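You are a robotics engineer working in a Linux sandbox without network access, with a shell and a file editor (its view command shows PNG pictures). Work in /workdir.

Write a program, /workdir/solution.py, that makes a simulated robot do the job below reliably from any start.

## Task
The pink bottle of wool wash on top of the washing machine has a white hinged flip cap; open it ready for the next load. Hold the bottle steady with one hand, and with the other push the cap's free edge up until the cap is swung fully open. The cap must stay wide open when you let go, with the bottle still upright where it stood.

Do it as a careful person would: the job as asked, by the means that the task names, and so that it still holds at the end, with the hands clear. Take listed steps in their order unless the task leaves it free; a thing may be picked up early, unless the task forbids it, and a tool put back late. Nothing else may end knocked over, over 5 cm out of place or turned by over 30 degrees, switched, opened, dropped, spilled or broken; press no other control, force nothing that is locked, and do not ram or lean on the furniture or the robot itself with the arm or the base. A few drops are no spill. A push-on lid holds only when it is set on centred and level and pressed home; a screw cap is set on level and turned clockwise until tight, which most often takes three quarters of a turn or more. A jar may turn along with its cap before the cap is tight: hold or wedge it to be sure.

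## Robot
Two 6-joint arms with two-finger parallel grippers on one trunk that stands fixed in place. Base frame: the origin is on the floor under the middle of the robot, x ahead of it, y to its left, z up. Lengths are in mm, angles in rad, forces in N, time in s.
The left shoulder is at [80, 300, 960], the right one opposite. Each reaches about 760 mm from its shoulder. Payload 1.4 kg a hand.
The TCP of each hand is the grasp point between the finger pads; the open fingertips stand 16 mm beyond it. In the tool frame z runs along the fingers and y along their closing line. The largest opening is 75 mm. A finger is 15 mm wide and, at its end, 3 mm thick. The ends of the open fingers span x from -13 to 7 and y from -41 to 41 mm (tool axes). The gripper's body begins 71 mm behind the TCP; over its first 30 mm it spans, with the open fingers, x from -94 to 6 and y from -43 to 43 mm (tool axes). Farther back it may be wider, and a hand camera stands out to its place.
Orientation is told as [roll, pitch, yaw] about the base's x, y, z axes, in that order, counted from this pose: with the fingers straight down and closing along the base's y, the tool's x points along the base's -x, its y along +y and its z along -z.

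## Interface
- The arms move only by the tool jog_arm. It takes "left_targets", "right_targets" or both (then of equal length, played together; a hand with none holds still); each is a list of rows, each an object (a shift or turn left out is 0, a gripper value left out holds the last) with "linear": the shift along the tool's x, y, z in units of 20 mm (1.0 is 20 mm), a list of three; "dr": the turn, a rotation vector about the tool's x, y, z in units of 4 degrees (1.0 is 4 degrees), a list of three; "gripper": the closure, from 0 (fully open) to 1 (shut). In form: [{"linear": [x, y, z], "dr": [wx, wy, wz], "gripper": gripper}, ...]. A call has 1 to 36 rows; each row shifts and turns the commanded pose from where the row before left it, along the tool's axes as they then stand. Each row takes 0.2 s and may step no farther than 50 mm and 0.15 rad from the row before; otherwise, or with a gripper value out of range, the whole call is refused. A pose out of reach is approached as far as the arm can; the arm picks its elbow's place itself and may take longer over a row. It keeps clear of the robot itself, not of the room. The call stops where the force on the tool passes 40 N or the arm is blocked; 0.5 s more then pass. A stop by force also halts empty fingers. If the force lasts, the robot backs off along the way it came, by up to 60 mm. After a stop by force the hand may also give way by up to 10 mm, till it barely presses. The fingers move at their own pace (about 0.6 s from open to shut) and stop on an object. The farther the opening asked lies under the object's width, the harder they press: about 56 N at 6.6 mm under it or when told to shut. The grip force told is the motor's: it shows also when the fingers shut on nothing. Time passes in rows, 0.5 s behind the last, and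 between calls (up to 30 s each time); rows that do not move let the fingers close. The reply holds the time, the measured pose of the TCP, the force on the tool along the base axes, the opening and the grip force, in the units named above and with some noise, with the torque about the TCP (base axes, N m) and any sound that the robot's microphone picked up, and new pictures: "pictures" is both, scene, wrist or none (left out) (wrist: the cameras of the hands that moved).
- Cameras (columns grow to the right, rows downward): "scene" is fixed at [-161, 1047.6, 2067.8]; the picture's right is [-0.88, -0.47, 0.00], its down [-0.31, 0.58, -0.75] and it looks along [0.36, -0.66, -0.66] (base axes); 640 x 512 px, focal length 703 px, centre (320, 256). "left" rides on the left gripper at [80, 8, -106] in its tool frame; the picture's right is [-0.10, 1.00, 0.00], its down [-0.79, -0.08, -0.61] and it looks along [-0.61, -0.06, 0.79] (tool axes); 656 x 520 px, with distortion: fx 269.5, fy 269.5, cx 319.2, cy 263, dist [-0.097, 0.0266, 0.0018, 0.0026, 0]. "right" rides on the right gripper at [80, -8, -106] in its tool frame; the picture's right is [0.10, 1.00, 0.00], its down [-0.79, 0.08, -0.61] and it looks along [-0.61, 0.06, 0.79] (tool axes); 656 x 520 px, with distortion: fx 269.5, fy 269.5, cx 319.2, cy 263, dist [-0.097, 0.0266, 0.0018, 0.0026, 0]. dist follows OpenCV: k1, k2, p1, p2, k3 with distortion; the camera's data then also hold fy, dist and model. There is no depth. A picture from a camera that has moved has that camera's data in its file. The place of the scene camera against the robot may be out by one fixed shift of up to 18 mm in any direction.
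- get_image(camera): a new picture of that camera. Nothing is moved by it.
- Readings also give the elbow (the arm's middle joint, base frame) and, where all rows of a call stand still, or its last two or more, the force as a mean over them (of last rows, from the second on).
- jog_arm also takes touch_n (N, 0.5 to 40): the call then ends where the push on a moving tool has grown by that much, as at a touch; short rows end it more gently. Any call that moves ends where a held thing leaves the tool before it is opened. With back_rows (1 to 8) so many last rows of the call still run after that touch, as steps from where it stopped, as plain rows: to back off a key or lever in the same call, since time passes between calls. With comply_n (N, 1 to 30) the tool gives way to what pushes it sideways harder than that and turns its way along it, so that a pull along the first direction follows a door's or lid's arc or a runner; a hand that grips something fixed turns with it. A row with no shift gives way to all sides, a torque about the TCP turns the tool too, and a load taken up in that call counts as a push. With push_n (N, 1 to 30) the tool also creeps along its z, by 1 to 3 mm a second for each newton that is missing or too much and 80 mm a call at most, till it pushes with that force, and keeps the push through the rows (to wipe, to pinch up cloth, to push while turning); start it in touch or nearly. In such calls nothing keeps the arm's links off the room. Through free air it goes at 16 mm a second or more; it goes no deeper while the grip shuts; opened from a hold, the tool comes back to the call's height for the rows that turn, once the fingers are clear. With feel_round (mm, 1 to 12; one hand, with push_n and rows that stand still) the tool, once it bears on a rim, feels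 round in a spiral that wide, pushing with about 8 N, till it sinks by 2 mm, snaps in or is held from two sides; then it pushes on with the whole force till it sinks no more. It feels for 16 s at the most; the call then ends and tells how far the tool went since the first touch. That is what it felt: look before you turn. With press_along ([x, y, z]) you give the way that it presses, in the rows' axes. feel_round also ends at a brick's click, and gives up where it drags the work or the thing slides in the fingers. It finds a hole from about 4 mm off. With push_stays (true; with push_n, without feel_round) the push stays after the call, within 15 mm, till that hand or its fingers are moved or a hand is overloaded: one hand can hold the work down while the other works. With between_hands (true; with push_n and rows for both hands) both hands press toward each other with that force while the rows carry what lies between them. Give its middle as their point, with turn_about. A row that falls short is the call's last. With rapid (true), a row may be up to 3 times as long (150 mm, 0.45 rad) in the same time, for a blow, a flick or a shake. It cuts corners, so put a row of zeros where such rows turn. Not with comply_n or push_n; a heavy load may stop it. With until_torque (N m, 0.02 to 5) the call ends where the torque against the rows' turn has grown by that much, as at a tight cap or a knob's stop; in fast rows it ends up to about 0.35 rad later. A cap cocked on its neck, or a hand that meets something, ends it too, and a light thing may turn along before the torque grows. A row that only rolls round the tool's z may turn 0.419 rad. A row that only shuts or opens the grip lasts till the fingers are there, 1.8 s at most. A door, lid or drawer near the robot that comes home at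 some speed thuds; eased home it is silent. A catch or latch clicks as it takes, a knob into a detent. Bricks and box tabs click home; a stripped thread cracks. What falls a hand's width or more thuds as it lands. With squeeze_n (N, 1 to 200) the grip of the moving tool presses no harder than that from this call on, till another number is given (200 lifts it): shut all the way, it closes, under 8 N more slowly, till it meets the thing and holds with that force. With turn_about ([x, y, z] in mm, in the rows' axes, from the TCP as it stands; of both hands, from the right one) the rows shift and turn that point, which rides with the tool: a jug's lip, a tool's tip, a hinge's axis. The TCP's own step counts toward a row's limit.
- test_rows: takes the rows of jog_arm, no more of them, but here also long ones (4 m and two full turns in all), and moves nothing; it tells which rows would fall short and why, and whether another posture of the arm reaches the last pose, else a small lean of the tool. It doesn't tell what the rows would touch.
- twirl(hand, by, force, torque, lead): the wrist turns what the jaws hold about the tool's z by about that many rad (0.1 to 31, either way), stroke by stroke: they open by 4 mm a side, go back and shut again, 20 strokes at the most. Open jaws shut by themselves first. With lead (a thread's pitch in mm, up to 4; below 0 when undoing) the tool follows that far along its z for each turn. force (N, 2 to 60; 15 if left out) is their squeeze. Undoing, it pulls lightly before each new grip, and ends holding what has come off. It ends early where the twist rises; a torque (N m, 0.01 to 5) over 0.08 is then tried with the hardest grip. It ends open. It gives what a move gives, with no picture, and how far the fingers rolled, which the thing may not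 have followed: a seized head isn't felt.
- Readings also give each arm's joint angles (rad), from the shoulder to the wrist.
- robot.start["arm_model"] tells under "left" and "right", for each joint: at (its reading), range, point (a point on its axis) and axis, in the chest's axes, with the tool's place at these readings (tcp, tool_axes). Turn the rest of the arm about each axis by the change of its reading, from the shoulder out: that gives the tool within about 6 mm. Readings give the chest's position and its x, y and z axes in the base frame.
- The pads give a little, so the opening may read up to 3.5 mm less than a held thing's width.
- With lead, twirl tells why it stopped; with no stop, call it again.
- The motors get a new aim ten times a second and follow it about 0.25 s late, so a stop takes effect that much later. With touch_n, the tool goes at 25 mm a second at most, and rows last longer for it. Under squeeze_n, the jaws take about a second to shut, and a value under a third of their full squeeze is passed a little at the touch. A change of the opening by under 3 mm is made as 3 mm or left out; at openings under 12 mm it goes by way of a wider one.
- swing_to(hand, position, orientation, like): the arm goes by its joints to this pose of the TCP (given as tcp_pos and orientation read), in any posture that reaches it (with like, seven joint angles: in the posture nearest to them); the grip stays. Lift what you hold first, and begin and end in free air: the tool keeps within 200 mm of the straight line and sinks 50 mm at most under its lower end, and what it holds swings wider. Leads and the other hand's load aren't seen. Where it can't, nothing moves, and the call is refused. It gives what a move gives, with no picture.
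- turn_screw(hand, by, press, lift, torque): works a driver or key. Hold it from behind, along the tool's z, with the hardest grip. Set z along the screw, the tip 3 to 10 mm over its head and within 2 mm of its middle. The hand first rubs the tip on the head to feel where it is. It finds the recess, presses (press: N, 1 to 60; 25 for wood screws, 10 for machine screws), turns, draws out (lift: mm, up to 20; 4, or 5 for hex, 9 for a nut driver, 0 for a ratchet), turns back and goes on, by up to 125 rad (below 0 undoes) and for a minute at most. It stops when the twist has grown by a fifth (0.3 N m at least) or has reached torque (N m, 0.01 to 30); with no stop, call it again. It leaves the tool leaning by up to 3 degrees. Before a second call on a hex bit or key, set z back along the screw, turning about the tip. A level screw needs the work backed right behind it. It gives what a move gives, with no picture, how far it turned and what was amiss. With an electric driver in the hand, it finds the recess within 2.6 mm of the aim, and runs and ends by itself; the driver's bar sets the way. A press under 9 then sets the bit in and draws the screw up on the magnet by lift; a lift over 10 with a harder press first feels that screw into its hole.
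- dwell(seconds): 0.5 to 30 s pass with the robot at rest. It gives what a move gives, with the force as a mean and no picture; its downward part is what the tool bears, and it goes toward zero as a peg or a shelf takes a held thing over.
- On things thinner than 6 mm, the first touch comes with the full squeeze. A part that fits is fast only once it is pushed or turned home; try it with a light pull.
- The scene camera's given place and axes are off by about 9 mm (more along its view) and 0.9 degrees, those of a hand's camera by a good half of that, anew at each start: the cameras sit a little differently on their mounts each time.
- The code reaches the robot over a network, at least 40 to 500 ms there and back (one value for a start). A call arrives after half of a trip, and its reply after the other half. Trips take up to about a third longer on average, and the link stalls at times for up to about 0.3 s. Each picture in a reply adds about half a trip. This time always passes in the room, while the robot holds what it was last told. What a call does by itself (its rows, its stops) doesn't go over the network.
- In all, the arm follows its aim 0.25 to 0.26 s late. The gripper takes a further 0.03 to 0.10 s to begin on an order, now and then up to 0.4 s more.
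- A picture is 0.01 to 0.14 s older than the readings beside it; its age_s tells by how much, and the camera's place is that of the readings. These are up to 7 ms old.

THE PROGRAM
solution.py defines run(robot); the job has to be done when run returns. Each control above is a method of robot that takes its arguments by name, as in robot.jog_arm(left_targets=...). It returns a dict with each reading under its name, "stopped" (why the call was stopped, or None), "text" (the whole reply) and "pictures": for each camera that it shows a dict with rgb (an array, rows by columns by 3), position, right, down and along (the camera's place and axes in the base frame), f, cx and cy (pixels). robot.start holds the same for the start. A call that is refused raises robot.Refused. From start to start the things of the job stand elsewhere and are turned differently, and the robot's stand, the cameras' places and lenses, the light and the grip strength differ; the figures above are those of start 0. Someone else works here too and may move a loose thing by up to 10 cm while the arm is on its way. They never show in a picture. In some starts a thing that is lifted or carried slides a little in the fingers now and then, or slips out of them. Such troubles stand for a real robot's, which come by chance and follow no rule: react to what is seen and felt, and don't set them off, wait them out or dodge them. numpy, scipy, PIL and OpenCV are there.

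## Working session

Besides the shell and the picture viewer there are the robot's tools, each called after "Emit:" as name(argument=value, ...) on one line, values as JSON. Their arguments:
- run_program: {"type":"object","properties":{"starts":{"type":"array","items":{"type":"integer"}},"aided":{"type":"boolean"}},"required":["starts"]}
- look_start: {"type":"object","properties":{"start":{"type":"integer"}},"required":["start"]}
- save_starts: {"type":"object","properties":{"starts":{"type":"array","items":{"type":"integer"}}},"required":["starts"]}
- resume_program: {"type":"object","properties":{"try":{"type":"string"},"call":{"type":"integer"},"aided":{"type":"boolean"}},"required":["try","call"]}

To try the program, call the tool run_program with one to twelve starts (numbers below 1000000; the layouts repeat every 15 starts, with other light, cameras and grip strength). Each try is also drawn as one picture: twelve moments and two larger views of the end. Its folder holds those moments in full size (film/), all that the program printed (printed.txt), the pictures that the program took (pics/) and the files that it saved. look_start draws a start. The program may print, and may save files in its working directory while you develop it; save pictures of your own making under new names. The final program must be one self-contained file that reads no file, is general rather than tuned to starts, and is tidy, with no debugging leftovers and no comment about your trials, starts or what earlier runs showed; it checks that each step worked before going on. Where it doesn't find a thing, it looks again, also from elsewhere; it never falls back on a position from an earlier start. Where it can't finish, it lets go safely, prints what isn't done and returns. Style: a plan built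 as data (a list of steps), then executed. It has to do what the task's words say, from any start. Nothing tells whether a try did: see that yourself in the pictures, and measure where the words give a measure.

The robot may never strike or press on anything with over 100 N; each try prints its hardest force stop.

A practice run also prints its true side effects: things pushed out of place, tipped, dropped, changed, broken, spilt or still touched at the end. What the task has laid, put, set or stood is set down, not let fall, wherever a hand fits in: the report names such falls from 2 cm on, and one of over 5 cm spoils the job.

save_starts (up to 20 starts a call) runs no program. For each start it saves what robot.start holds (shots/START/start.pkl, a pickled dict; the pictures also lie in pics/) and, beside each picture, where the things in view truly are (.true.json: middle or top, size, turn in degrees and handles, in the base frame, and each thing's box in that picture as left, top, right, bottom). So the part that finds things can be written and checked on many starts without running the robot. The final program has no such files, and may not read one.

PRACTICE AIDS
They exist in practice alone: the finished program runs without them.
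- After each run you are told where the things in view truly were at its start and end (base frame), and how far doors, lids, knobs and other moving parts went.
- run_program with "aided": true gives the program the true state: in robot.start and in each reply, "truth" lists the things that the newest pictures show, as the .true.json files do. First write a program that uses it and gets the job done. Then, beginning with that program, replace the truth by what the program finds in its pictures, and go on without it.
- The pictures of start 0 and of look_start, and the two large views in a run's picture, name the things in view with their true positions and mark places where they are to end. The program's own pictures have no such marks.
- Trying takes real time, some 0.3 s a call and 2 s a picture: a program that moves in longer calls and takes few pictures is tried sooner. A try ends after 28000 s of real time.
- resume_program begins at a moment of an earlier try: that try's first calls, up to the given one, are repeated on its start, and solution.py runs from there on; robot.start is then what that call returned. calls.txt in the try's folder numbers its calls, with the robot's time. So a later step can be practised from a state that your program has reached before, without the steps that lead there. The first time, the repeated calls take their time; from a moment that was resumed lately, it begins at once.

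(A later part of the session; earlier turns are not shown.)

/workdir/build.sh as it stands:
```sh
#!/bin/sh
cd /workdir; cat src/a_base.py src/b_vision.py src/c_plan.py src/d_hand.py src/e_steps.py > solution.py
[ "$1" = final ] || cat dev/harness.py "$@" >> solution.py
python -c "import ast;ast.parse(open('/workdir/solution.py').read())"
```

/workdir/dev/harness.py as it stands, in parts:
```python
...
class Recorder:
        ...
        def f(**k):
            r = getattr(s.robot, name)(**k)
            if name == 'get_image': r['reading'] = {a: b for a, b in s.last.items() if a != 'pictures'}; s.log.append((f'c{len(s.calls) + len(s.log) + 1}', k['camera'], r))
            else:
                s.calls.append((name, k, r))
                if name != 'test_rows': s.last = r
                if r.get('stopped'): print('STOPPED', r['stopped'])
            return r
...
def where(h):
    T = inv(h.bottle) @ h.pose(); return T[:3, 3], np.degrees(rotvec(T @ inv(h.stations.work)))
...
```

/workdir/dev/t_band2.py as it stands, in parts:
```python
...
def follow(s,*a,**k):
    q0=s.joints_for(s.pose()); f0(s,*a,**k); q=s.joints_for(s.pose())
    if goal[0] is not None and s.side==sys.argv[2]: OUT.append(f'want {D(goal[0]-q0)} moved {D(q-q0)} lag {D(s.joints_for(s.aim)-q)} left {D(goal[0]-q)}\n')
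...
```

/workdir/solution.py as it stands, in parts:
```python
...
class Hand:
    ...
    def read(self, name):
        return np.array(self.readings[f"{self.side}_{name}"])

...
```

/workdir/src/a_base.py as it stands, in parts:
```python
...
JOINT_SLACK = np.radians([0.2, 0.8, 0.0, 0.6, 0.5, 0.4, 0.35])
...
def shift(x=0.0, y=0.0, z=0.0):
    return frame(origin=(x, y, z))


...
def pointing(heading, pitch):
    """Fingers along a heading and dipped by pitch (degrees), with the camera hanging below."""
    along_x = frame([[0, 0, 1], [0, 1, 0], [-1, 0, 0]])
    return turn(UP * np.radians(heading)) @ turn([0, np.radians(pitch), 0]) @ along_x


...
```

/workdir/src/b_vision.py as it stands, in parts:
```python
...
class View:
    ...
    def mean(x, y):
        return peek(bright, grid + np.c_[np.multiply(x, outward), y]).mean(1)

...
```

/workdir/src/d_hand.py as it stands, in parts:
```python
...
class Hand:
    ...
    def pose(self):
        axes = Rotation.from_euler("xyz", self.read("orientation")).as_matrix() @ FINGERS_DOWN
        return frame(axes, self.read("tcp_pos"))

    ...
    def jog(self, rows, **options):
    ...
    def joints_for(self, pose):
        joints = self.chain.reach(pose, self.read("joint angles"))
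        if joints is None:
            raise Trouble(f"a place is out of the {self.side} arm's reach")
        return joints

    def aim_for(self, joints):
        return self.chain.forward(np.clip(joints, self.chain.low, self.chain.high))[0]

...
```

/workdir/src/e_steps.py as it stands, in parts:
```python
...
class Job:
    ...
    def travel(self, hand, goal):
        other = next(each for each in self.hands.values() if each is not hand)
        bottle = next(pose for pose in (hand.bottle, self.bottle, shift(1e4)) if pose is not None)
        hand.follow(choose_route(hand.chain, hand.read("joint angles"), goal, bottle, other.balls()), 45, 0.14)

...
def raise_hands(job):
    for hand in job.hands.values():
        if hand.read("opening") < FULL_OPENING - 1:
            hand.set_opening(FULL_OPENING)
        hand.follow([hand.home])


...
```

```bash
cd /workdir && cat dev/harness.py dev/tr.sh dev/mkstate2.py dev/e14.py dev/showlog.py dev/zoom.py; ls runs | tail -30; ls dev
```

```text
import pickle, time, traceback
class Recorder:
    def __init__(s, robot): s.robot = robot; s.start = robot.start; s.Refused = robot.Refused; s.calls = []; s.log = []; s.last = robot.start
    def __getattr__(s, name):
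        def f(**k):
            r = getattr(s.robot, name)(**k)
            if name == 'get_image': r['reading'] = {a: b for a, b in s.last.items() if a != 'pictures'}; s.log.append((f'c{len(s.calls) + len(s.log) + 1}', k['camera'], r))
            else:
                s.calls.append((name, k, r))
                if name != 'test_rows': s.last = r
                if r.get('stopped'): print('STOPPED', r['stopped'])
            return r
        return f
def state(r):
    t = {o['name']: o for o in r.get('truth', [])}; b = t.get('wool wash bottle'); c = t.get('wool wash flip cap')
    return (b and (b['centre'], b['yaw'], b['tilt']), c and c.get('now'))
_run = run
def run(robot):
    np.set_printoptions(suppress=True, precision=1, linewidth=200)
    rec = Recorder(robot)
    try: _run(rec)
    finally:
        pickle.dump(rec.log, open('log.pkl', 'wb')); pickle.dump(rec.calls, open('calls.pkl', 'wb')); pickle.dump(dict(robot.start), open('start.pkl', 'wb'))

import io, sys
TRACE = []
def note(*a):
    b = io.StringIO(); print(*a, file=b); TRACE.append(b.getvalue()); open('trace.txt', 'w').write(''.join(TRACE))
def wrap(cls, name, after):
    f = getattr(cls, name)
    def g(s, *a, **k):
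        before = {h: h.bottle for h in getattr(s, 'hands', {}).values()}
        r = f(s, *a, **k); after(s, r, before, *a); return r
    setattr(cls, name, g)
def where(h):
    T = inv(h.bottle) @ h.pose(); return T[:3, 3], np.degrees(rotvec(T @ inv(h.stations.work)))
def _sight(job, view, before, h, *a):
    d = inv(before[h]) @ h.bottle; r = h.robot.log[-1][2]; r['seen'] = h.bottle
    note('  sight', len(h.robot.log) - 1, h.side, h.station, 'd', apply(d, FIT_PIVOT) - FIT_PIVOT, np.degrees(rotvec(d)), f'like {likeness(view, h.bottle):.2f}', 'off work', where(h)[0] - h.stations.work[:3, 3], 'tilt', np.degrees(h.bottle[:2, 2]))
def _look(h, view, before):
    r = h.robot.log[-1][2]; r.update(guess=h.bottle, eye_error=view.eye - r['pictures'][h.side]['position'], station=h.station, tool=h.pose())
    if 'truth' in r: note('  look', len(h.robot.log) - 1, h.side, h.robot.log[-1][0], *state(r))
wrap(Job, 'sight', _sight); wrap(Hand, 'look', _look)
wrap(Hand, 'settle', lambda h, r, b, goal, *a: note('  settle', h.side, f"t{h.readings['clock']:.0f}", (h.pose() - goal)[:3, 3] @ h.bottle[:3, :3], np.degrees(rotvec(h.pose() @ inv(goal)))))
wrap(Hand, 'squeeze', lambda h, r, b, *a: note('  squeeze', h.side, r, h.read('gripper_force')))
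def traced(name, f):
    def g(job, *a):
        h = job.roles.get('holder'); p = h and h.pose()
        note(name, 'call', sum(map(len, (job.hands['left'].robot.log, job.hands['left'].robot.calls))))
        try: return f(job, *a)
        except Trouble as e: note('  TROUBLE', e); raise
        finally:
            if f is share_out and job.roles: note('  ', job.bottle[:2, 3], round(np.degrees(facing_of(job.bottle))), [h.grip[:3] for h in job.roles.values()])
            if h and h.station == 'work': note('  holder moved', (h.pose() - p)[:3, 3] @ h.bottle[:3, :3], np.degrees(rotvec(h.pose() @ inv(p))) @ h.bottle[:3, :3], h.read('opening'))
    return g
PLAN[:] = [(n, traced(n, f), *a) for n, f, *a in PLAN]
#!/bin/sh
# compact trace
sed -e 's/\.0,/,/g' -e 's/\.0\]/]/g' -e 's/  */ /g' -e 's/\[ /[/g' -e 's/ \]/]/g' runs/$1/trace.txt | awk -v from="${2:-choose}" '$0 ~ from {on=1} on {k=$0; sub(/^ look [0-9]+ [a-z]+ c[0-9]+ /,"",k); if ($1=="look") { if (k==last) next; last=k } print}'
# usage: mkstate2.py RUN STEP -> dev/st.py with restore(robot); prints the call number to resume from
import sys,pickle,base64,zlib,runpy,os,numpy as np
run=os.path.abspath('runs/'+sys.argv[1]); K=int(sys.argv[2]); os.chdir('/tmp')
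G=runpy.run_path(run+'/solution.py')
calls=pickle.load(open(run+'/calls.pkl','rb')); log=pickle.load(open(run+'/log.pkl','rb'))
class Replay:
    start=pickle.load(open(run+'/start.pkl','rb')); Refused=KeyError
    def get_image(s,**k): return log.pop(0)[2]
    def __getattr__(s,n): return lambda **k: calls.pop(0)[2]
rec=G['Recorder'](Replay()); job=G['Job'](rec)
for n,f,*a in G['PLAN'][:K]: f(job,*a)
S={'job':{k:v for k,v in vars(job).items() if k not in('hands','roles')},'roles':{r:h.side for r,h in job.roles.items()},
   'readings':{k:v for k,v in job.hands['left'].readings.items() if k not in('pictures','text','truth')}}
for s,h in job.hands.items(): S[s]={k:(tuple(v) if isinstance(v,tuple) else v) for k,v in vars(h).items() if k not in('robot','chain','readings')}
open('/workdir/dev/st.py','w').write(f'''
import base64, zlib
def restore(robot):
    S = pickle.loads(zlib.decompress(base64.b64decode({base64.b64encode(zlib.compress(pickle.dumps(S)))!r})))
    robot.start = S['readings']; job = Job(robot); vars(job).update(S['job']); job.roles = {{r: job.hands[s] for r, s in S['roles'].items()}}
    for s, h in job.hands.items():
        vars(h).update(S[s]); h.grip = Grip(*h.grip); h.stations = Stations(*h.stations)
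    return job
''')
print('resume at call',len(rec.log)+len(rec.calls),'next step:',G['PLAN'][K][0])
def _run(robot):
    job = restore(robot); H, O = job.roles['holder'], job.roles['opener']
    print('grip', H.squeeze(SQ), H.read('gripper_force'), H.read('ft_force')); h0 = H.pose()
    H.bear_down(DOWN); print('bear', (H.pose() - h0)[:3, 3] @ H.bottle[:3, :3], np.degrees(rotvec(H.pose() @ inv(h0))) @ H.bottle[:3, :3], H.read('ft_force') @ H.bottle[:3, :3], H.read('wrist_torque') @ H.bottle[:3, :3] * 100); h0 = H.pose()
    job.sight(O, DOUBT_UNMOVED, 15)
    O.set_opening(CAP_OPENING); O.settle(O.bottle @ O.stations.work @ shift(z=-24), within=2, attempts=2); move_in(job, 'opener')
    print('pinch', O.squeeze(PSQ), where(O)[0] - O.stations.work[:3, 3])
    start, B = O.pose(), O.bottle; A = B[:3, :3]
    for a in (0, 4, 8, 12, 16, 20, 28, 42):
        O.follow([B @ swing(a) @ inv(B) @ start], twist=0.05); O.look()
        print(a, 'roll %.1f' % (np.degrees(rotvec(O.pose() @ inv(start))) @ A)[1], 'lag', (O.aim - O.pose())[:3, 3] @ A, 'F', O.read('ft_force') @ A, 'T %.2f' % (O.read('wrist_torque') @ A)[1], 'H', (H.pose() - h0)[:3, 3] @ A, 'F', H.read('ft_force') @ A, 'T %.2f' % (H.read('wrist_torque') @ A)[1], *state(robot.log[-1][2]))
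SQ, DOWN, PSQ = 40, 6, 20
import pickle,sys,numpy as np,cv2
log=pickle.load(open(sys.argv[1]+'/log.pkl','rb'))
idx=[int(a) for a in sys.argv[2:]] or range(len(log))
ims=[]
for i in idx:
    tag,cam,r=log[i][:3]
    im=np.zeros((520,656,3),np.uint8); a=r['pictures'][cam]['rgb'][:,:,::-1]; im[:a.shape[0],:a.shape[1]]=a
    cv2.putText(im,f'{i} {cam} {tag}',(5,20),0,0.6,(0,255,255),2); ims.append(im)
n=3 if len(ims)>4 else 2
while len(ims)%n: ims.append(ims[0]*0)
cv2.imwrite('dev/v.png',np.vstack([np.hstack(ims[i:i+n]) for i in range(0,len(ims),n)]))
import pickle,sys,numpy as np,cv2
log=pickle.load(open(sys.argv[1]+'/log.pkl','rb'))
ims=[]
for a in sys.argv[2:]:
    i,x,y,h=map(int,a.split(','))
    tag,cam,r=log[i][:3]
    a=cv2.copyMakeBorder(r['pictures'][cam]['rgb'][:,:,::-1].copy(),200,200,200,200,0)
    c=cv2.resize(a[200+y-h:200+y+h,200+x-h:200+x+h],(400,400),interpolation=cv2.INTER_CUBIC)
    c=(255*(c/255.)**0.75).astype(np.uint8)
    cv2.putText(c,f'{i} {cam} {tag}',(5,20),0,0.6,(0,255,255),1); ims.append(c)
n=3
while len(ims)%n: ims.append(ims[0]*0)
cv2.imwrite('dev/v.png',np.vstack([np.hstack(ims[i:i+n]) for i in range(0,len(ims),n)]))
008_start9
009_start9
010_start9
011_start9
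012_start9
013_start9
014_start9
015_start9
016_start7
017_start9
018_start0
018_start1
018_start2
018_start3
018_start4
018_start5
018_start6
018_start7
019_start10
019_start11
019_start12
019_start13
019_start14
019_start8
019_start9
020_start7
020_start9
021_start7
022_start7
023_start7
D.pkl
S.pkl
crops.png
e1.py
e10.py
e11.py
e12.py
e13.py
e14.py
e2.py
e3.py
e4.py
e5.py
e6.py
e7.py
e8.py
e9.py
hand0.py
hand1.py
harness.py
lib0.py
look.pkl
m0.png
m1.png
mkstate.py
mkstate2.py
montage.py
plan0.py
plan1.py
plan2.py
showlog.py
st.py
t_band.py
t_band2.py
t_col.py
t_find.py
t_fit.py
t_gap.py
t_gap1.py
t_hull.py
t_k.py
t_level.py
t_look.py
t_o.py
t_pink.py
t_pk.py
t_plan.py
t_plan1.py
t_plan2.py
t_plan3.py
t_play.py
t_prof.py
t_shape.py
t_stiff.py
t_tip.py
t_tip2.py
tr.sh
v.png
vis0.py
zoom.py
```

```bash
cd /workdir && dev/tr.sh 020_start9 | head -120; ls runs/020_start9
```

```text
choose which hand holds and which opens call 12
 [587.1 -65.2] 155 [('left', 310, 7), ('right', 100, 5)]
bring the holding hand beside the bottle call 13
 look 6 left c15 ([585, -73, 927], -116, 0) -0.0
 sight 6 left above d [2.8 4.3 2.4] [0.5 -0.2 -0.1] like 0.94 off work [110.4 -52.7 113.4] tilt [1.7 -0.2]
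 settle left t27 [1.8 -1. -1.7] [0.1 0.2 -0.]
 sight 7 left before d [-1.8 2.3 1.] [0.6 -0.2 -0.5] like 0.96 off work [62.1 -45.1 32.4] tilt [2.1 0.3]
 settle left t30 [-0.7 0.3 1.4] [0. 0.1 -0.3]
 sight 8 left beside d [-2.2 1.3 0.9] [-0.8 -1.1 -0.3] like 0.95 off work [29.6 -31.3 8.4] tilt [2.8 -0.8]
bring the opening hand beside the cap call 20
 sight 9 right above d [1.4 -2.4 1.4] [0.3 -0.3 0.4] like 0.94 off work [31.1 79.3 55.5] tilt [0. -2.5]
 settle right t36 [0.7 0.3 -2.8] [-0.1 0.4 0.1]
 sight 10 right before d [-0.1 7.2 -0.1] [0.2 -0.6 0.8] like 0.97 off work [9.6 54.8 17.2] tilt [0.6 -2.6]
 settle right t38 [0.8 0.3 -1.8] [-0.2 0.2 -0.]
 sight 11 right beside d [1.2 2.3 -1.3] [1. -0.2 0.1] like 0.97 off work [-4. 30.3 5.6] tilt [1.2 -1.8]
put the holding hand round the bottle call 27
 settle left t44 [0.5 0.6 0.1] [-0.2 -0. -0.1]
 sight 12 left work d [1.1 3.9 1.8] [0. 0.1 -0.1] like 0.96 off work [-0.5 -3.4 -1.7] tilt [2.7 -0.7]
 settle left t48 [0.4 0.6 0.3] [0.1 -0.2 -0.2]
 sight 13 left work d [0.5 -0.2 0.2] [0.1 0. -0.1] like 0.97 off work [-0. 0.8 0.1] tilt [2.7 -0.6]
 holder moved [-28.5 35.2 -6.4] [0.9 0.9 -2.2] 75.0
hold the bottle steady call 37
 squeeze left 50.2 34.4
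 look 14 right c40 ([584, -74, 927], -116, 0) -0.0
 sight 14 right beside d [0.3 1.3 -0.2] [-0.2 0.2 0.4] like 0.97 off work [-4.2 28.9 6.] tilt [1. -1.8]
 holder moved [-0.2 0.6 -1.7] [0.1 0. 0.1] 50.2
push the cap's free edge up call 40
 settle right t56 [-0.3 0.8 -1.3] [0.1 0.2 -0.2]
 settle right t60 [-0.1 0.8 -2.] [-0.1 0.5 -0.1]
 sight 15 right work d [-0. 0.3 -0.3] [0.5 -0. 0.2] like 0.98 off work [-0. 0.7 -1.8] tilt [1.3 -1.4]
 squeeze right 31.2 35.1
 holder moved [3.2 2.1 1.] [1.1 -0.9 -1.1] 50.0
push the cap fully open call 50
 settle right t71 [-1.1 1.2 -1.9] [0. 0.2 -0.3]
 look 16 right c53 ([578, -72, 928], -115, 6) 31.8
 settle right t73 [0.9 -0.4 0.7] [0. -0. 0.3]
 settle right t75 [-0.7 -0.5 1.7] [-0.2 -0.5 0.]
 look 18 right c58 ([578, -72, 928], -115, 6) 53.1
 settle right t78 [1. -0.6 -0.3] [0.1 0.4 0.1]
 look 19 right c61 ([578, -72, 928], -115, 6) 67.2
 settle right t80 [-1.4 -0.5 1.2] [-0.2 -0.6 0.2]
 look 20 right c64 ([578, -72, 928], -115, 6) 83.4
 settle right t81 [1.3 0. -0.7] [0. 0.5 0.1]
 look 21 right c66 ([578, -72, 928], -115, 6) 91.5
 settle right t83 [0.4 0.2 -0.6] [-0. 0.3 0.4]
 look 22 right c68 ([578, -72, 928], -115, 6) 108.2
 settle right t84 [-0.8 0.3 1.1] [-0. -0.2 -0.]
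 look 23 right c70 ([578, -72, 928], -115, 6) 130.0
 settle right t86 [-0.9 0.3 -2.4] [-0. 0.3 -0.3]
 settle right t88 [0.5 -0.9 -2.3] [-0.2 0.2 0.]
 settle right t91 [-1.2 1.1 -0.7] [-0.3 0. 0.1]
 sight 27 right beside d [4.8 -2.3 2.4] [-0.6 -4.6 1.3] like 0.98 off work [-5.1 34.8 16.8] tilt [5.1 -4.]
 holder moved [-0.3 0.2 0.1] [0. 0.1 0.1] 49.8
take the opening hand away call 77
 settle right t93 [0.2 0.8 0.2] [-0.1 -0.1 0.3]
 holder moved [0. 0. 0.] [-0. 0. 0.1] 49.8
let go of the bottle call 79
 holder moved [0.1 -0.2 2.2] [-0. 0.3 -0.2] 74.9
take the holding hand away call 81
 settle left t98 [-0.3 1.2 -3.2] [0.2 0.3 -0.1]
 look 29 left c83 ([572, -65, 927], -115, 1) 130.0
 settle left t100 [0.7 -0.9 0.1] [0.1 0.1 -0.]
 look 30 left c85 ([573, -66, 927], -115, 0) 130.0
 settle left t102 [0.4 0. 1.5] [0.3 -0.1 -0.1]
take the opening hand away call 88
 settle right t108 [-1.2 0.3 -2.3] [0.1 0.3 -0.4]
calls.pkl
calls.txt
film
film.png
log.pkl
pics
printed.txt
solution.py
start.pkl
trace.txt
```

```bash
cd /workdir && python dev/showlog.py runs/020_start9 15 16 19 23 27 30
```

```text
(no output)
```

View /workdir/dev/v.png

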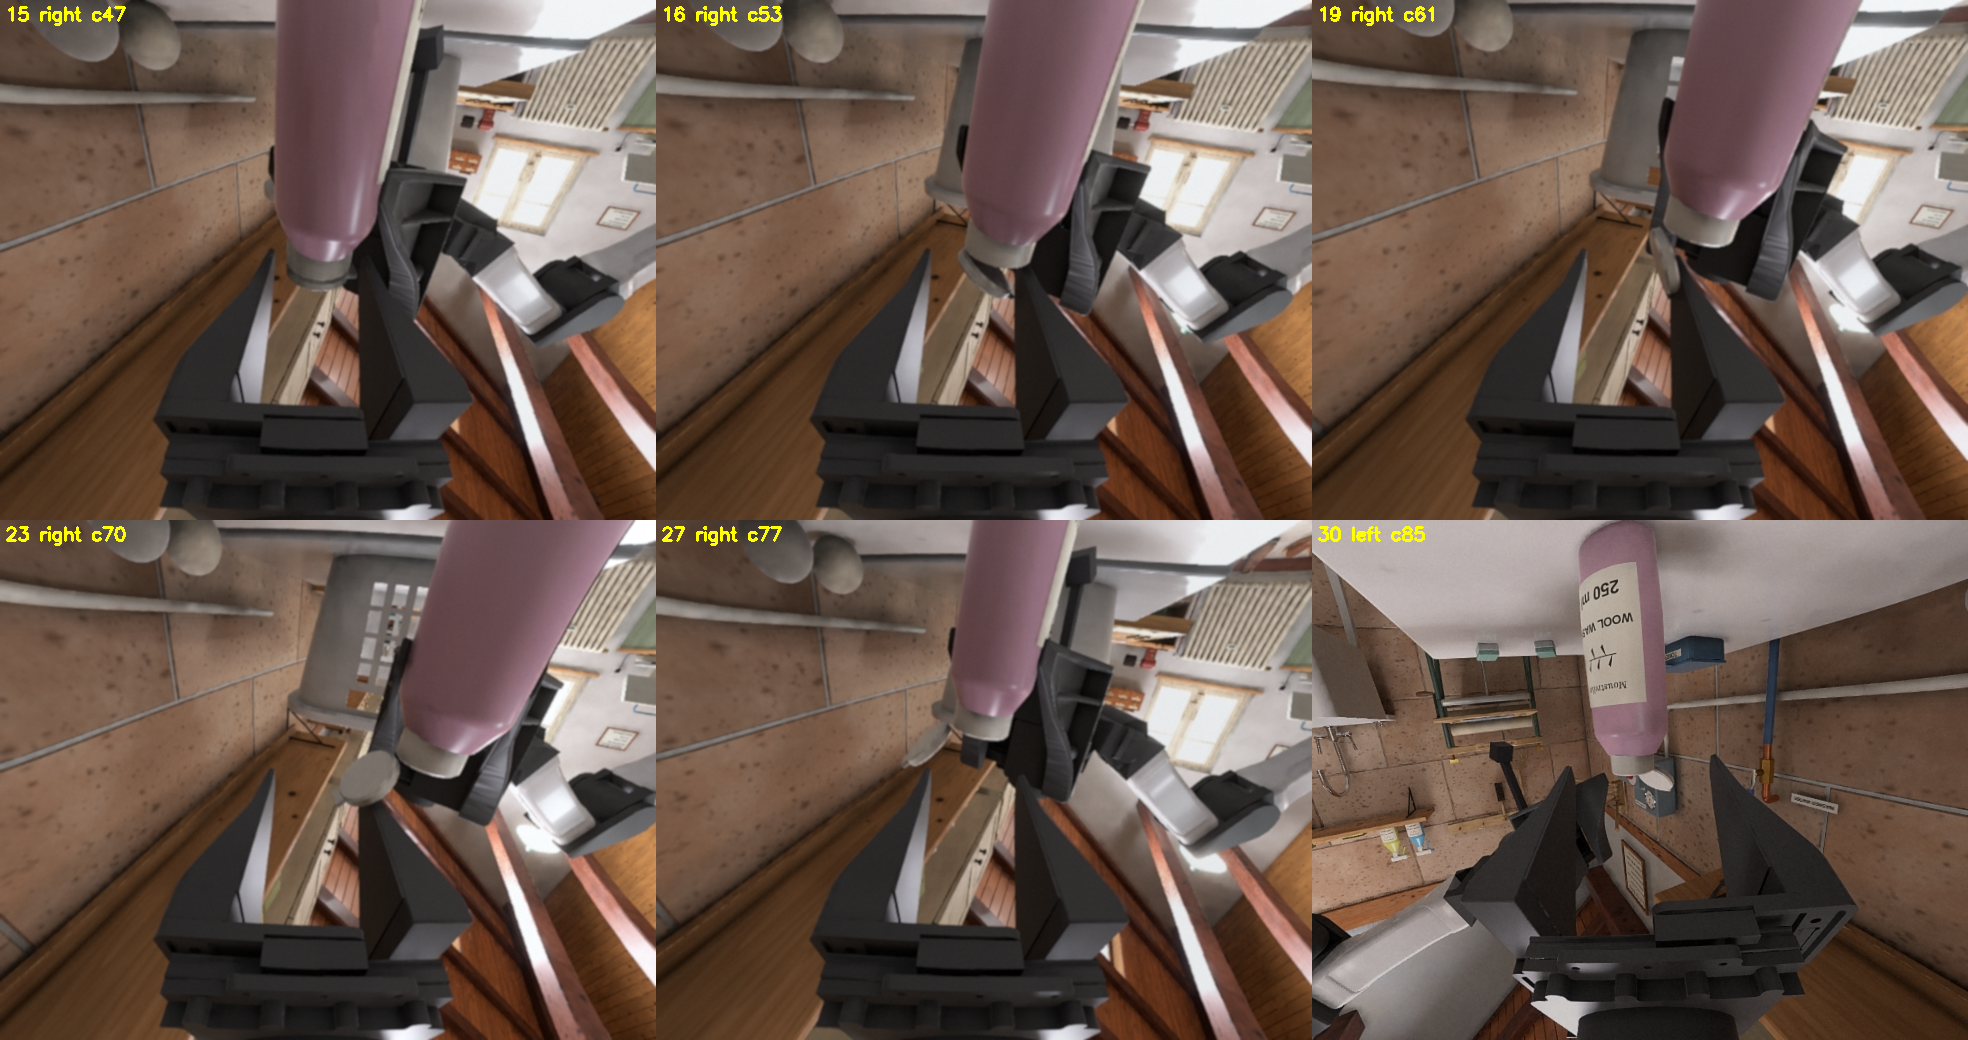

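```bash
cd /workdir && cat > dev/e15.py <<'EOF'
def _run(robot):
    job = Job(robot); raise_hands(job)
    def v_joint(h, goal, rows, lo, hi, dead):
        wanted = h.joints_for(goal); now = h.joints_for(h.pose())
        told, way = h.joints_for(h.aim), np.sign(wanted - now)
        lead = way * np.clip(way * (told - now), lo * JOINT_SLACK, hi * JOINT_SLACK)
        new = np.where(abs(wanted - now) > dead, wanted + lead, told)
        h.follow([h.aim_for(q) for q in np.linspace(told, new, rows + 1)[1:]])
    def v_int(h, goal, rows, gain):
        wanted = h.joints_for(goal); now = h.joints_for(h.pose()); told = h.joints_for(h.aim)
        h.follow([h.aim_for(q) for q in np.linspace(told, told + gain * (wanted - now), rows + 1)[1:]])
    V = [(v_joint, 1, .7, 3, .0012), (v_joint, 4, .7, 3, .0012), (v_joint, 8, .7, 3, .0012), (v_joint, 4, .4, 3, .0012), (v_joint, 4, .4, 1.5, .0012), (v_joint, 4, .2, 3, .002), (v_int, 4, 1.0)]
    for side, base in (('left', shift(480, 60, 1080) @ pointing(-50, 10)), ('right', shift(470, -80, 1080) @ pointing(50, 45))):
        h = job.hands[side]; job.travel(h, base)
        for f, *a in V:
            rng = np.random.default_rng(1); out = []; goal = base
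            for k in range(10):
                d = rng.normal(size=3); d *= (3 if k % 2 else 10) / norm(d); goal = shift(*d) @ goal
                r = []
                for i in range(3):
                    f(h, goal, *a); r.append(norm((h.pose() - goal)[:3, 3]))
                out.append(r)
            out = np.array(out)
            print(side, f.__name__, a, 'big', out[0::2].mean(0), 'small', out[1::2].mean(0), 'max', out.max(0))
        job.travel(h, h.home)
EOF
./build.sh dev/e15.py
```

```text
(no output)
```

Emit:
run_program(starts=[0], aided=true)

```text
start 0: the program ran to its end; ended at 645 s after 426 calls; force stops 0; side effects: none; picture: runs/024_start0/film.png
truly, at the start (base frame, mm): wool wash bottle middle [605.0, -130.0, 927.0], turned -116.0 degrees; wool wash flip cap middle [605.0, -130.0, 1007.0], turned to -0.0 degrees (shut 0.0, open 130.0); detergent tablet middle [430.0, -270.0, 858.0], turned 80.0 degrees; detergent tablet middle [510.0, -260.0, 858.0], turned 105.0 degrees; tumble dryer start button middle [324.0, 345.0, 760.0], slid to -0.0 (shut 0.0, open 2.0); washing machine start button middle [344.0, -295.0, 760.0], slid to -0.0 (shut 0.0, open 2.0); washing machine power button middle [344.0, -190.0, 760.0], slid to -0.0 (shut 0.0, open 2.0); tumble dryer power button middle [324.0, 450.0, 760.0], slid to -0.0 (shut 0.0, open 2.0); laundry token middle [620.0, -270.0, 852.0], turned 120.0 degrees; washing machine soap drawer middle [427.0, 146.0, 770.0], slid to 0.0 (shut 0.0, open 200.0); washing machine program dial middle [336.0, -35.0, 776.0], turned to 0.0 degrees (shut 0.0, open 315.0); tumble dryer program dial middle [316.0, 605.0, 776.0], turned to 0.0 degrees (shut 0.0, open 315.0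); token tin lid middle [748.0, -250.0, 888.0], turned to -0.0 degrees (shut 0.0, open 100.0); token tin middle [750.0, -250.0, 867.0], turned -95.0 degrees; laundry basket middle [580.0, 600.0, 985.0], turned -90.0 degrees
truly, at the end (base frame, mm): wool wash bottle middle [605.0, -130.0, 927.0], turned -116.0 degrees; wool wash flip cap middle [605.0, -130.0, 1007.0], turned to -0.0 degrees (shut 0.0, open 130.0); detergent tablet middle [430.0, -270.0, 858.0], turned 80.0 degrees; washing machine start button middle [344.0, -295.0, 760.0], slid to -0.0 (shut 0.0, open 2.0); washing machine power button middle [344.0, -190.0, 760.0], slid to -0.0 (shut 0.0, open 2.0); detergent tablet middle [510.0, -260.0, 858.0], turned 105.0 degrees; tumble dryer start button middle [324.0, 345.0, 760.0], slid to -0.0 (shut 0.0, open 2.0); washing machine soap drawer middle [427.0, 146.0, 770.0], slid to 0.0 (shut 0.0, open 200.0); washing machine program dial middle [336.0, -35.0, 776.0], turned to 0.0 degrees (shut 0.0, open 315.0); tumble dryer power button middle [324.0, 450.0, 760.0], slid to -0.0 (shut 0.0, open 2.0); laundry token middle [620.0, -270.0, 852.0], turned 120.0 degrees; tumble dryer program dial middle [316.0, 605.0, 776.0], turned to 0.0 degrees (shut 0.0, open 315.0)
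truly, parts that move: wool wash flip cap turns from 0 (shut) to 130 (open) degrees: -0 at the start, -0 to -0 on the way, -0 at the end; tumble dryer start button slides from 0 (shut) to 2 (open) mm: -0 at the start, -0 to -0 on the way, -0 at the end; washing machine start button slides from 0 (shut) to 2 (open) mm: -0 at the start, -0 to -0 on the way, -0 at the end; washing machine power button slides from 0 (shut) to 2 (open) mm: -0 at the start, -0 to -0 on the way, -0 at the end; tumble dryer power button slides from 0 (shut) to 2 (open) mm: -0 at the start, -0 to -0 on the way, -0 at the end; washing machine soap drawer slides from 0 (shut) to 200 (open) mm: 0 at the start, 0 to 0 on the way, 0 at the end; washing machine program dial turns from 0 (shut) to 315 (open) degrees: 0 at the start, 0 to 0 on the way, 0 at the end; tumble dryer program dial turns from 0 (shut) to 315 (open) degrees: 0 at the start, 0 to 0 on the way, 0 at the end
left v_joint [1, 0.7, 3, 0.0012] big [3.9 2.  1.7] small [1.5 1.5 1.6] max [5.2 3.3 2.4]
left v_joint [4, 0.7, 3, 0.0012] big [1.6 2.  1.2] small [2.2 1.9 1.5] max [3.  3.8 2.1]
left v_joint [8, 0.7, 3, 0.0012] big [1.9 3.1 2.3] small [1.8 2.4 2. ] max [2.7 5.1 3.6]
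left v_joint [4, 0.4, 3, 0.0012] big [2.3 1.5 1.5] small [1.8 2.2 1.9] max [3.9 3.  3.3]
left v_joint [4, 0.4, 1.5, 0.0012] big [2.  1.8 1.9] small [1.6 1.4 1.6] max [4.7 3.9 4.3]
left v_joint [4, 0.2, 3, 0.002] big [2.5 1.6 1.5] small [2.6 1.3 1.6] max [4.8 2.7 3.5]
left v_int [4, 1.0] big [4.2 1.1 1.5] small [3.6 2.1 1.9] max [5.9 3.5 3.7]
right v_joint [1, 0.7, 3, 0.0012] big [1.9 3.5 2.2] small [2.3 2.2 4.1] max [3.3 5.3 7.9]
right v_joint [4, 0.7, 3, 0.0012] big [1.7 2.6 1.7] small [2.  1.8 3. ] max [3.4 4.4 6.8]
right v_joint [8, 0.7, 3, 0.0012] big [2.  2.9 2.1] small [2.9 1.6 2.5] max [4.8 4.1 5.1]
right v_joint [4, 0.4, 3, 0.0012] big [2.  1.8 2.5] small [3.  1.6 2.6] max [5.9 2.9 4.8]
right v_joint [4, 0.4, 1.5, 0.0012] big [2.7 1.9 2.2] small [2.7 1.3 2.6] max [4.4 2.6 3.5]
right v_joint [4, 0.2, 3, 0.002] big [3.1 2.2 2.4] small [2.1 2.1 2.7] max [3.9 3.6 5.8]
right v_int [4, 1.0] big [5.6 1.2 1.2] small [1.8 3.4 2.1] max [9.5 5.6 3.4]
```

```bash
cd /workdir && cat dev/t_band2.py; cat > dev/t_band3.py <<'EOF'
import sys,pickle,runpy,numpy as np
import matplotlib; matplotlib.use('Agg')
EOF
python dev/t_band3.py; python dev/t_band2.py runs/024_start0 left 30 2>&1 | tail -32
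```

```text
import sys,pickle,runpy,os,numpy as np
run=os.path.abspath('runs/'+sys.argv[1]); os.chdir('/tmp')
G=runpy.run_path(run+'/solution.py')
np.set_printoptions(suppress=True,linewidth=200,formatter={'float':lambda x:f'{x:5.1f}'})
calls=pickle.load(open(run+'/calls.pkl','rb')); log=pickle.load(open(run+'/log.pkl','rb'))
class Replay:
    start=pickle.load(open(run+'/start.pkl','rb')); Refused=KeyError
    def get_image(s,**k): return log.pop(0)[2]
    def __getattr__(s,n): return lambda **k: calls.pop(0)[2]
H=G['Hand']; f0=H.follow; s0=H.settle; D=lambda q:np.delete(np.degrees(q),2); goal=[None]; OUT=[]
def settle(s,g,*a,**k):
    goal[0]=s.joints_for(g); OUT.append('-'); r=s0(s,g,*a,**k); goal[0]=None; return r
def follow(s,*a,**k):
    q0=s.joints_for(s.pose()); f0(s,*a,**k); q=s.joints_for(s.pose())
    if goal[0] is not None and s.side==sys.argv[2]: OUT.append(f'want {D(goal[0]-q0)} moved {D(q-q0)} lag {D(s.joints_for(s.aim)-q)} left {D(goal[0]-q)}\n')
H.settle=settle; H.follow=follow
job=G['Job'](G['Recorder'](Replay()))
try:
    for n,f,*a in G['PLAN']: f(job,*a)
except Exception as e: pass
print(''.join(OUT[:int(sys.argv[3])]))
Traceback (most recent call last):
  File "/workdir/dev/t_band2.py", line 3, in <module>
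    G=runpy.run_path(run+'/solution.py')
FileNotFoundError: [Errno 2] No such file or directory: '/workdir/runs/runs/024_start0/solution.py'Traceback (most recent call last):
  File "/workdir/dev/t_band3.py", line 2, in <module>
    import matplotlib; matplotlib.use('Agg')
    ^^^^^^^^^^^^^^^^^
ModuleNotFoundError: No module named 'matplotlib'
```

```bash
cd /workdir && cat > dev/t_band3.py <<'EOF'
import sys,pickle,runpy,os,numpy as np,cv2
run=os.path.abspath('runs/'+sys.argv[1]); os.chdir('/tmp')
G=runpy.run_path(run+'/solution.py')
calls=pickle.load(open(run+'/calls.pkl','rb'))
class Replay:
    start=pickle.load(open(run+'/start.pkl','rb')); Refused=KeyError
    def __getattr__(s,n): return lambda **k: calls.pop(0)[2]
H=G['Hand']; f0=H.follow; D=lambda q:np.delete(np.degrees(q),2); OUT={'left':[],'right':[]}
def follow(s,*a,**k):
    f0(s,*a,**k); OUT[s.side].append((D(s.joints_for(s.aim)),D(s.joints_for(s.pose())),D(s.read('joint angles'))))
H.follow=follow
import io,contextlib
with contextlib.redirect_stdout(io.StringIO()): G['_run'](G['Recorder'](Replay()))
pickle.dump(OUT,open('/tmp/band.pkl','wb'))
A=np.array(OUT[sys.argv[2]]); a,b=int(sys.argv[3]),int(sys.argv[4]); A=A[a:b]
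im=np.full((1080,1500,3),255,np.uint8)
for j in range(6):
    m=A[:,0,j].mean()
    for k,c in ((0,(0,0,255)),(1,(255,0,0))):
        p=np.int32(np.c_[np.linspace(20,1480,len(A)),90+180*j-(A[:,k,j]-m)*22]); cv2.polylines(im,[p],False,c,1,16)
        for q in p: cv2.circle(im,tuple(map(int,q)),2,c,-1)
cv2.imwrite('/workdir/dev/v.png',im)
EOF
python dev/t_band3.py 024_start0 right 32 122
```

```text
(no output)
```

View /workdir/dev/v.png

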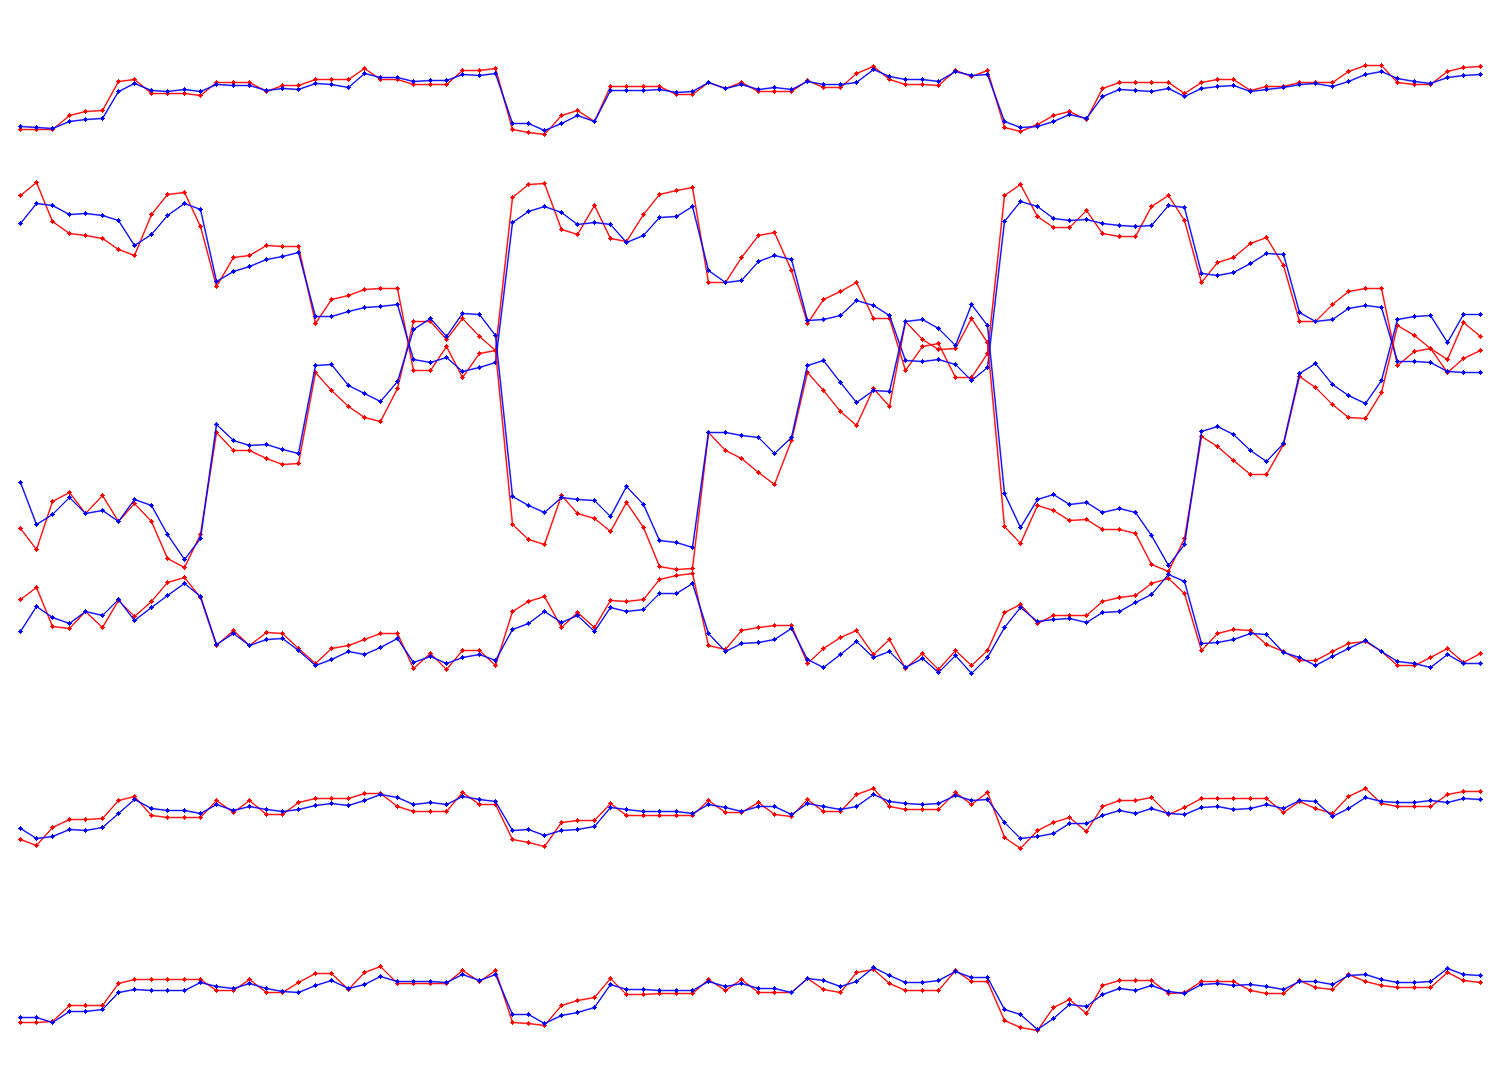

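```bash
cd /workdir && cat > dev/t_band4.py <<'EOF'
import pickle,numpy as np,cv2
np.set_printoptions(suppress=True,precision=2,linewidth=200)
O=pickle.load(open('/tmp/band.pkl','rb'))
im=np.full((1200,1800,3),255,np.uint8)
for s,side in enumerate(O):
    A=np.array(O[side])[2:-1]
    c,q=A[:,0],A[:,1]; lag=c-q; dc=np.diff(c,axis=0); dq=np.diff(q,axis=0)
    for j in range(6):
        for row,(X,Y) in enumerate((((lag[:-1]+dc)[:,j],lag[1:,j]),(dq[:,j],lag[1:,j]))):
            o=np.array([150+300*j,150+600*s+300*row]); cv2.line(im,tuple(o-[140,0]),tuple(o+[140,0]),(0,0,0)); cv2.line(im,tuple(o-[0,140]),tuple(o+[0,140]),(0,0,0))
            for x,y,d in zip(X,Y,dc[:,j]):
                if abs(x)<2.9: cv2.circle(im,(int(o[0]+50*x),int(o[1]-80*y)),2,(0,0,255) if d>0.02 else (255,0,0) if d<-0.02 else (0,160,0),-1)
        X=np.c_[dc[:,j],lag[:-1,j],np.ones(len(dc))]; m=abs(dc[:,j])<1.5
        w=np.linalg.lstsq(X[m],dq[m,j],rcond=None)[0]; X2=np.c_[dc,lag[:-1],np.ones(len(dc))]; w2=np.linalg.lstsq(X2[m],dq[m,j],rcond=None)[0]
        print(side,j,w,'res %.2f'%(X[m]@w-dq[m,j]).std(),'full %.2f'%(X2[m]@w2-dq[m,j]).std(),w2[:6])
cv2.imwrite('dev/v.png',im)
EOF
python dev/t_band4.py
```

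```text
left 0 [0.76 0.42 0.03] res 0.10 full 0.10 [ 0.81 -0.04 -0.04 -0.01 -0.04  0.04]
left 1 [ 0.43  0.44 -0.07] res 0.20 full 0.18 [-0.22  0.38 -0.04 -0.02  0.06 -0.06]
left 2 [0.5  0.49 0.15] res 0.21 full 0.20 [ 0.07  0.04  0.55  0.04 -0.07  0.06]
left 3 [0.57 0.59 0.03] res 0.27 full 0.25 [-0.29 -0.03  0.04  0.55  0.19 -0.04]
left 4 [0.64 0.51 0.02] res 0.20 full 0.19 [ 0.1  -0.07 -0.06 -0.03  0.54  0.09]
left 5 [ 0.49  0.32 -0.01] res 0.11 full 0.10 [ 0.05 -0.   -0.01 -0.01 -0.06  0.51]
right 0 [ 0.71  0.3  -0.04] res 0.11 full 0.10 [ 0.73 -0.03 -0.02 -0.   -0.03  0.  ]
right 1 [ 0.36  0.41 -0.06] res 0.22 full 0.21 [ 0.01  0.36 -0.06 -0.01  0.07  0.01]
right 2 [0.68 0.54 0.24] res 0.34 full 0.32 [-0.08  0.07  0.74  0.08  0.06 -0.07]
right 3 [0.64 0.43 0.01] res 0.25 full 0.24 [ 0.08 -0.03 -0.02  0.64  0.03 -0.08]
right 4 [ 0.54  0.38 -0.04] res 0.16 full 0.15 [ 0.13 -0.05 -0.04 -0.01  0.45 -0.05]
right 5 [0.6  0.37 0.01] res 0.14 full 0.13 [ 0.1  -0.03 -0.02  0.01  0.01  0.51]
```

View /workdir/dev/v.png

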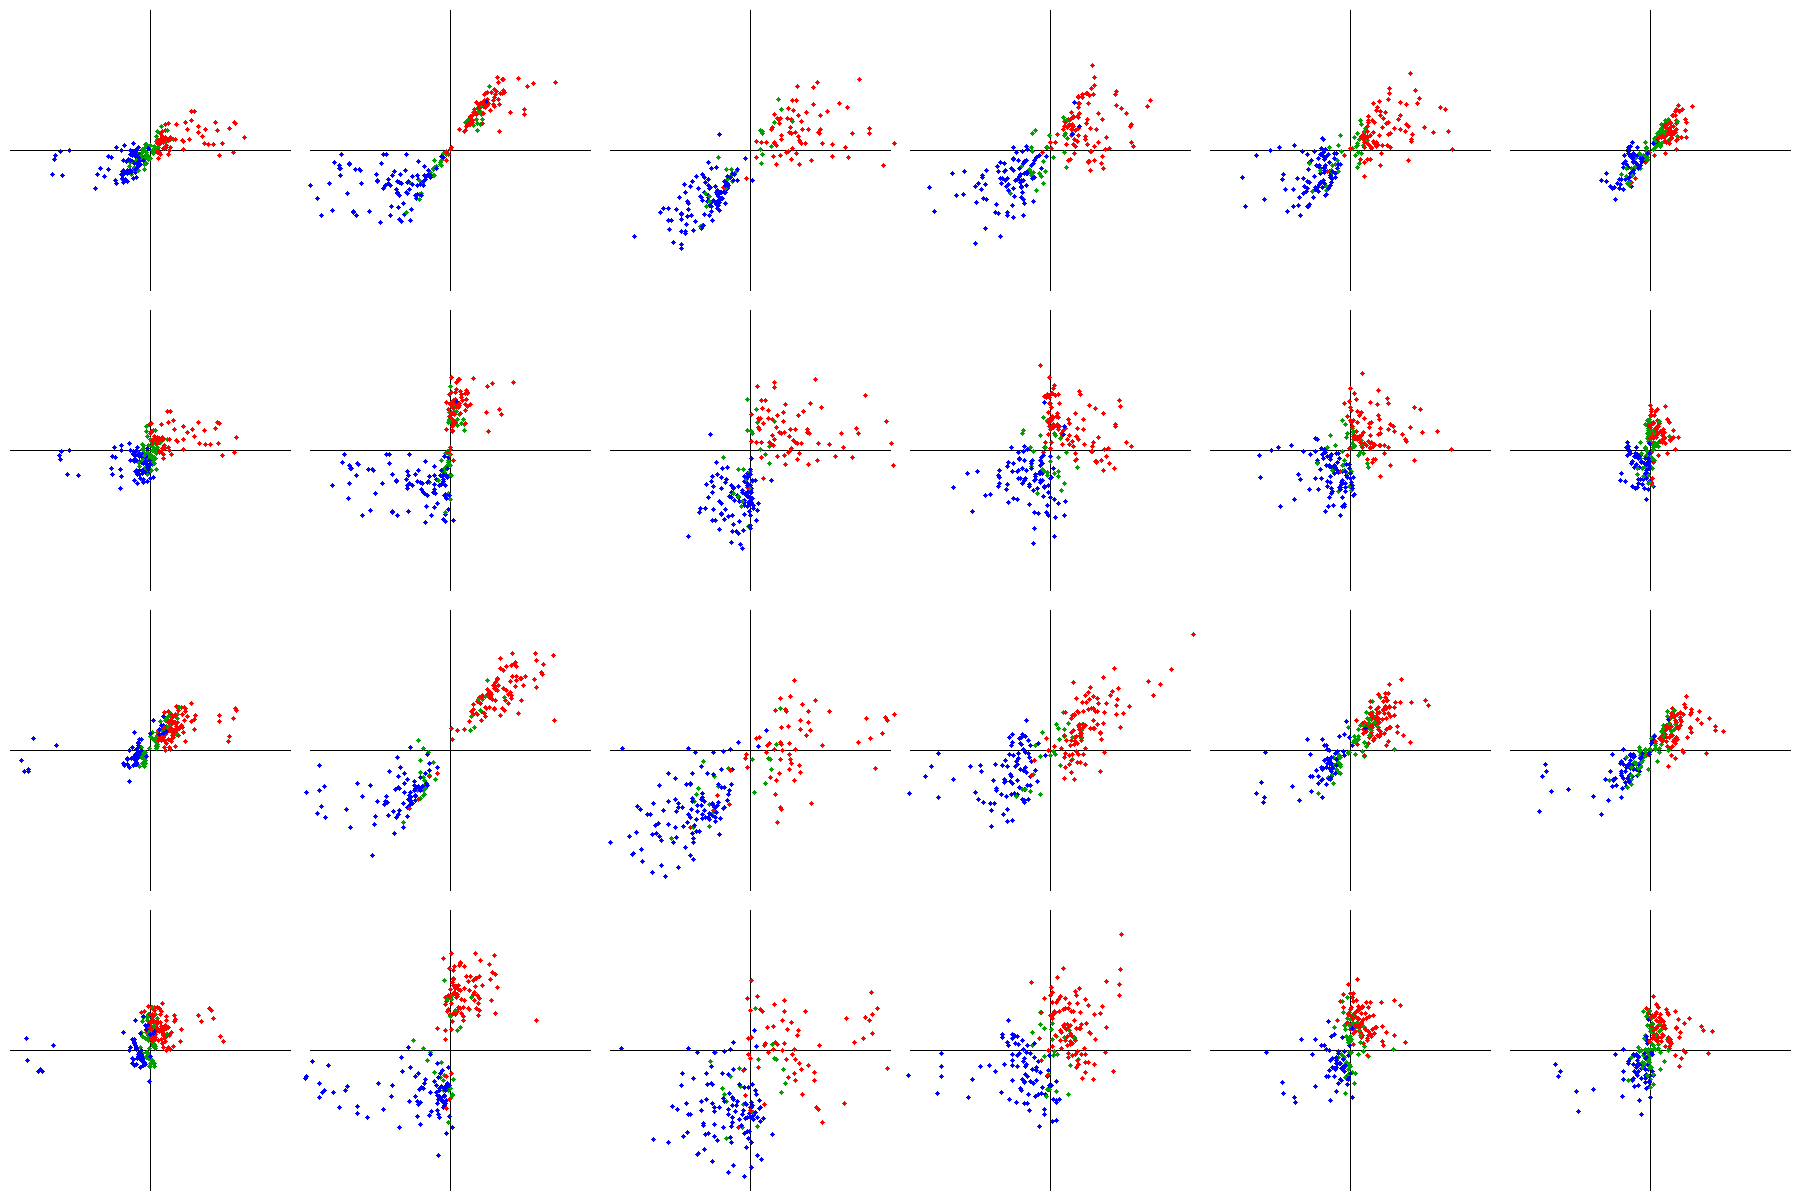

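```bash
cd /workdir && cat dev/e13.py | head -30; cat > dev/e15.py <<'EOF'
def _run(robot):
    job = Job(robot); raise_hands(job)
    def go(h, goal, k, cap, gain, rows):
        wanted = h.joints_for(goal); carry = 0; r = []
        for i in range(8):
            left = wanted - h.joints_for(h.pose()); told = h.joints_for(h.aim)
            if i: carry = carry + gain * left
            new = wanted + np.clip(k * left, -cap * JOINT_SLACK, cap * JOINT_SLACK) + carry
            h.follow([h.aim_for(q) for q in np.linspace(told, new, rows + 1)[1:]])
            r.append(norm((h.pose() - goal)[:3, 3]))
            if r[-1] < 1.0: break
        h.jog([{}] * 4)
        return len(r), r[0], max(r), r[-1], norm((h.pose() - goal)[:3, 3])
    V = [(1, .6, .5, 3), (1, .6, .25, 3), (2, .6, .25, 3), (.5, .6, .5, 3), (1, .4, .7, 3), (1, .6, .5, 1)]
    for side, base in (('left', shift(480, 60, 1080) @ pointing(-50, 10)), ('right', shift(470, -80, 1080) @ pointing(50, 45))):
        h = job.hands[side]; job.travel(h, base)
        for a in V:
            rng = np.random.default_rng(1); out = []; goal = base
            for k in range(12):
                d = rng.normal(size=3); d *= (3 if k % 2 else 10) / norm(d); goal = shift(*d) @ goal
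                out.append(go(h, goal, *a))
            print(side, a, np.mean(out, 0), np.max(out, 0))
        job.travel(h, h.home)
EOF
./build.sh dev/e15.py
```

```text
def run(robot):
    try:
        L, R = Hand1(robot, 'left'), Hand1(robot, 'right')
        for h, g in ((L, 1), (R, -1)):
            h.go((np.array([290, g * 250, 1000.]), DOWN))
            h.travel((np.array([330, g * 170, 1060.]), attitude(-g * 20, 75)))
            h.view('cal')
        for h, g in ((L, 1), (R, -1)):
            h.travel((np.array([382, g * 115, 1100.]), attitude(-g * 30, 50)))
        for h in (L, R): h.calibrate()
        LOG.append(('scene', 'scene', robot.get_image(camera='scene')))
        pickle.dump(dict(robot.start), open('start.pkl', 'wb'))
    finally: save()
```

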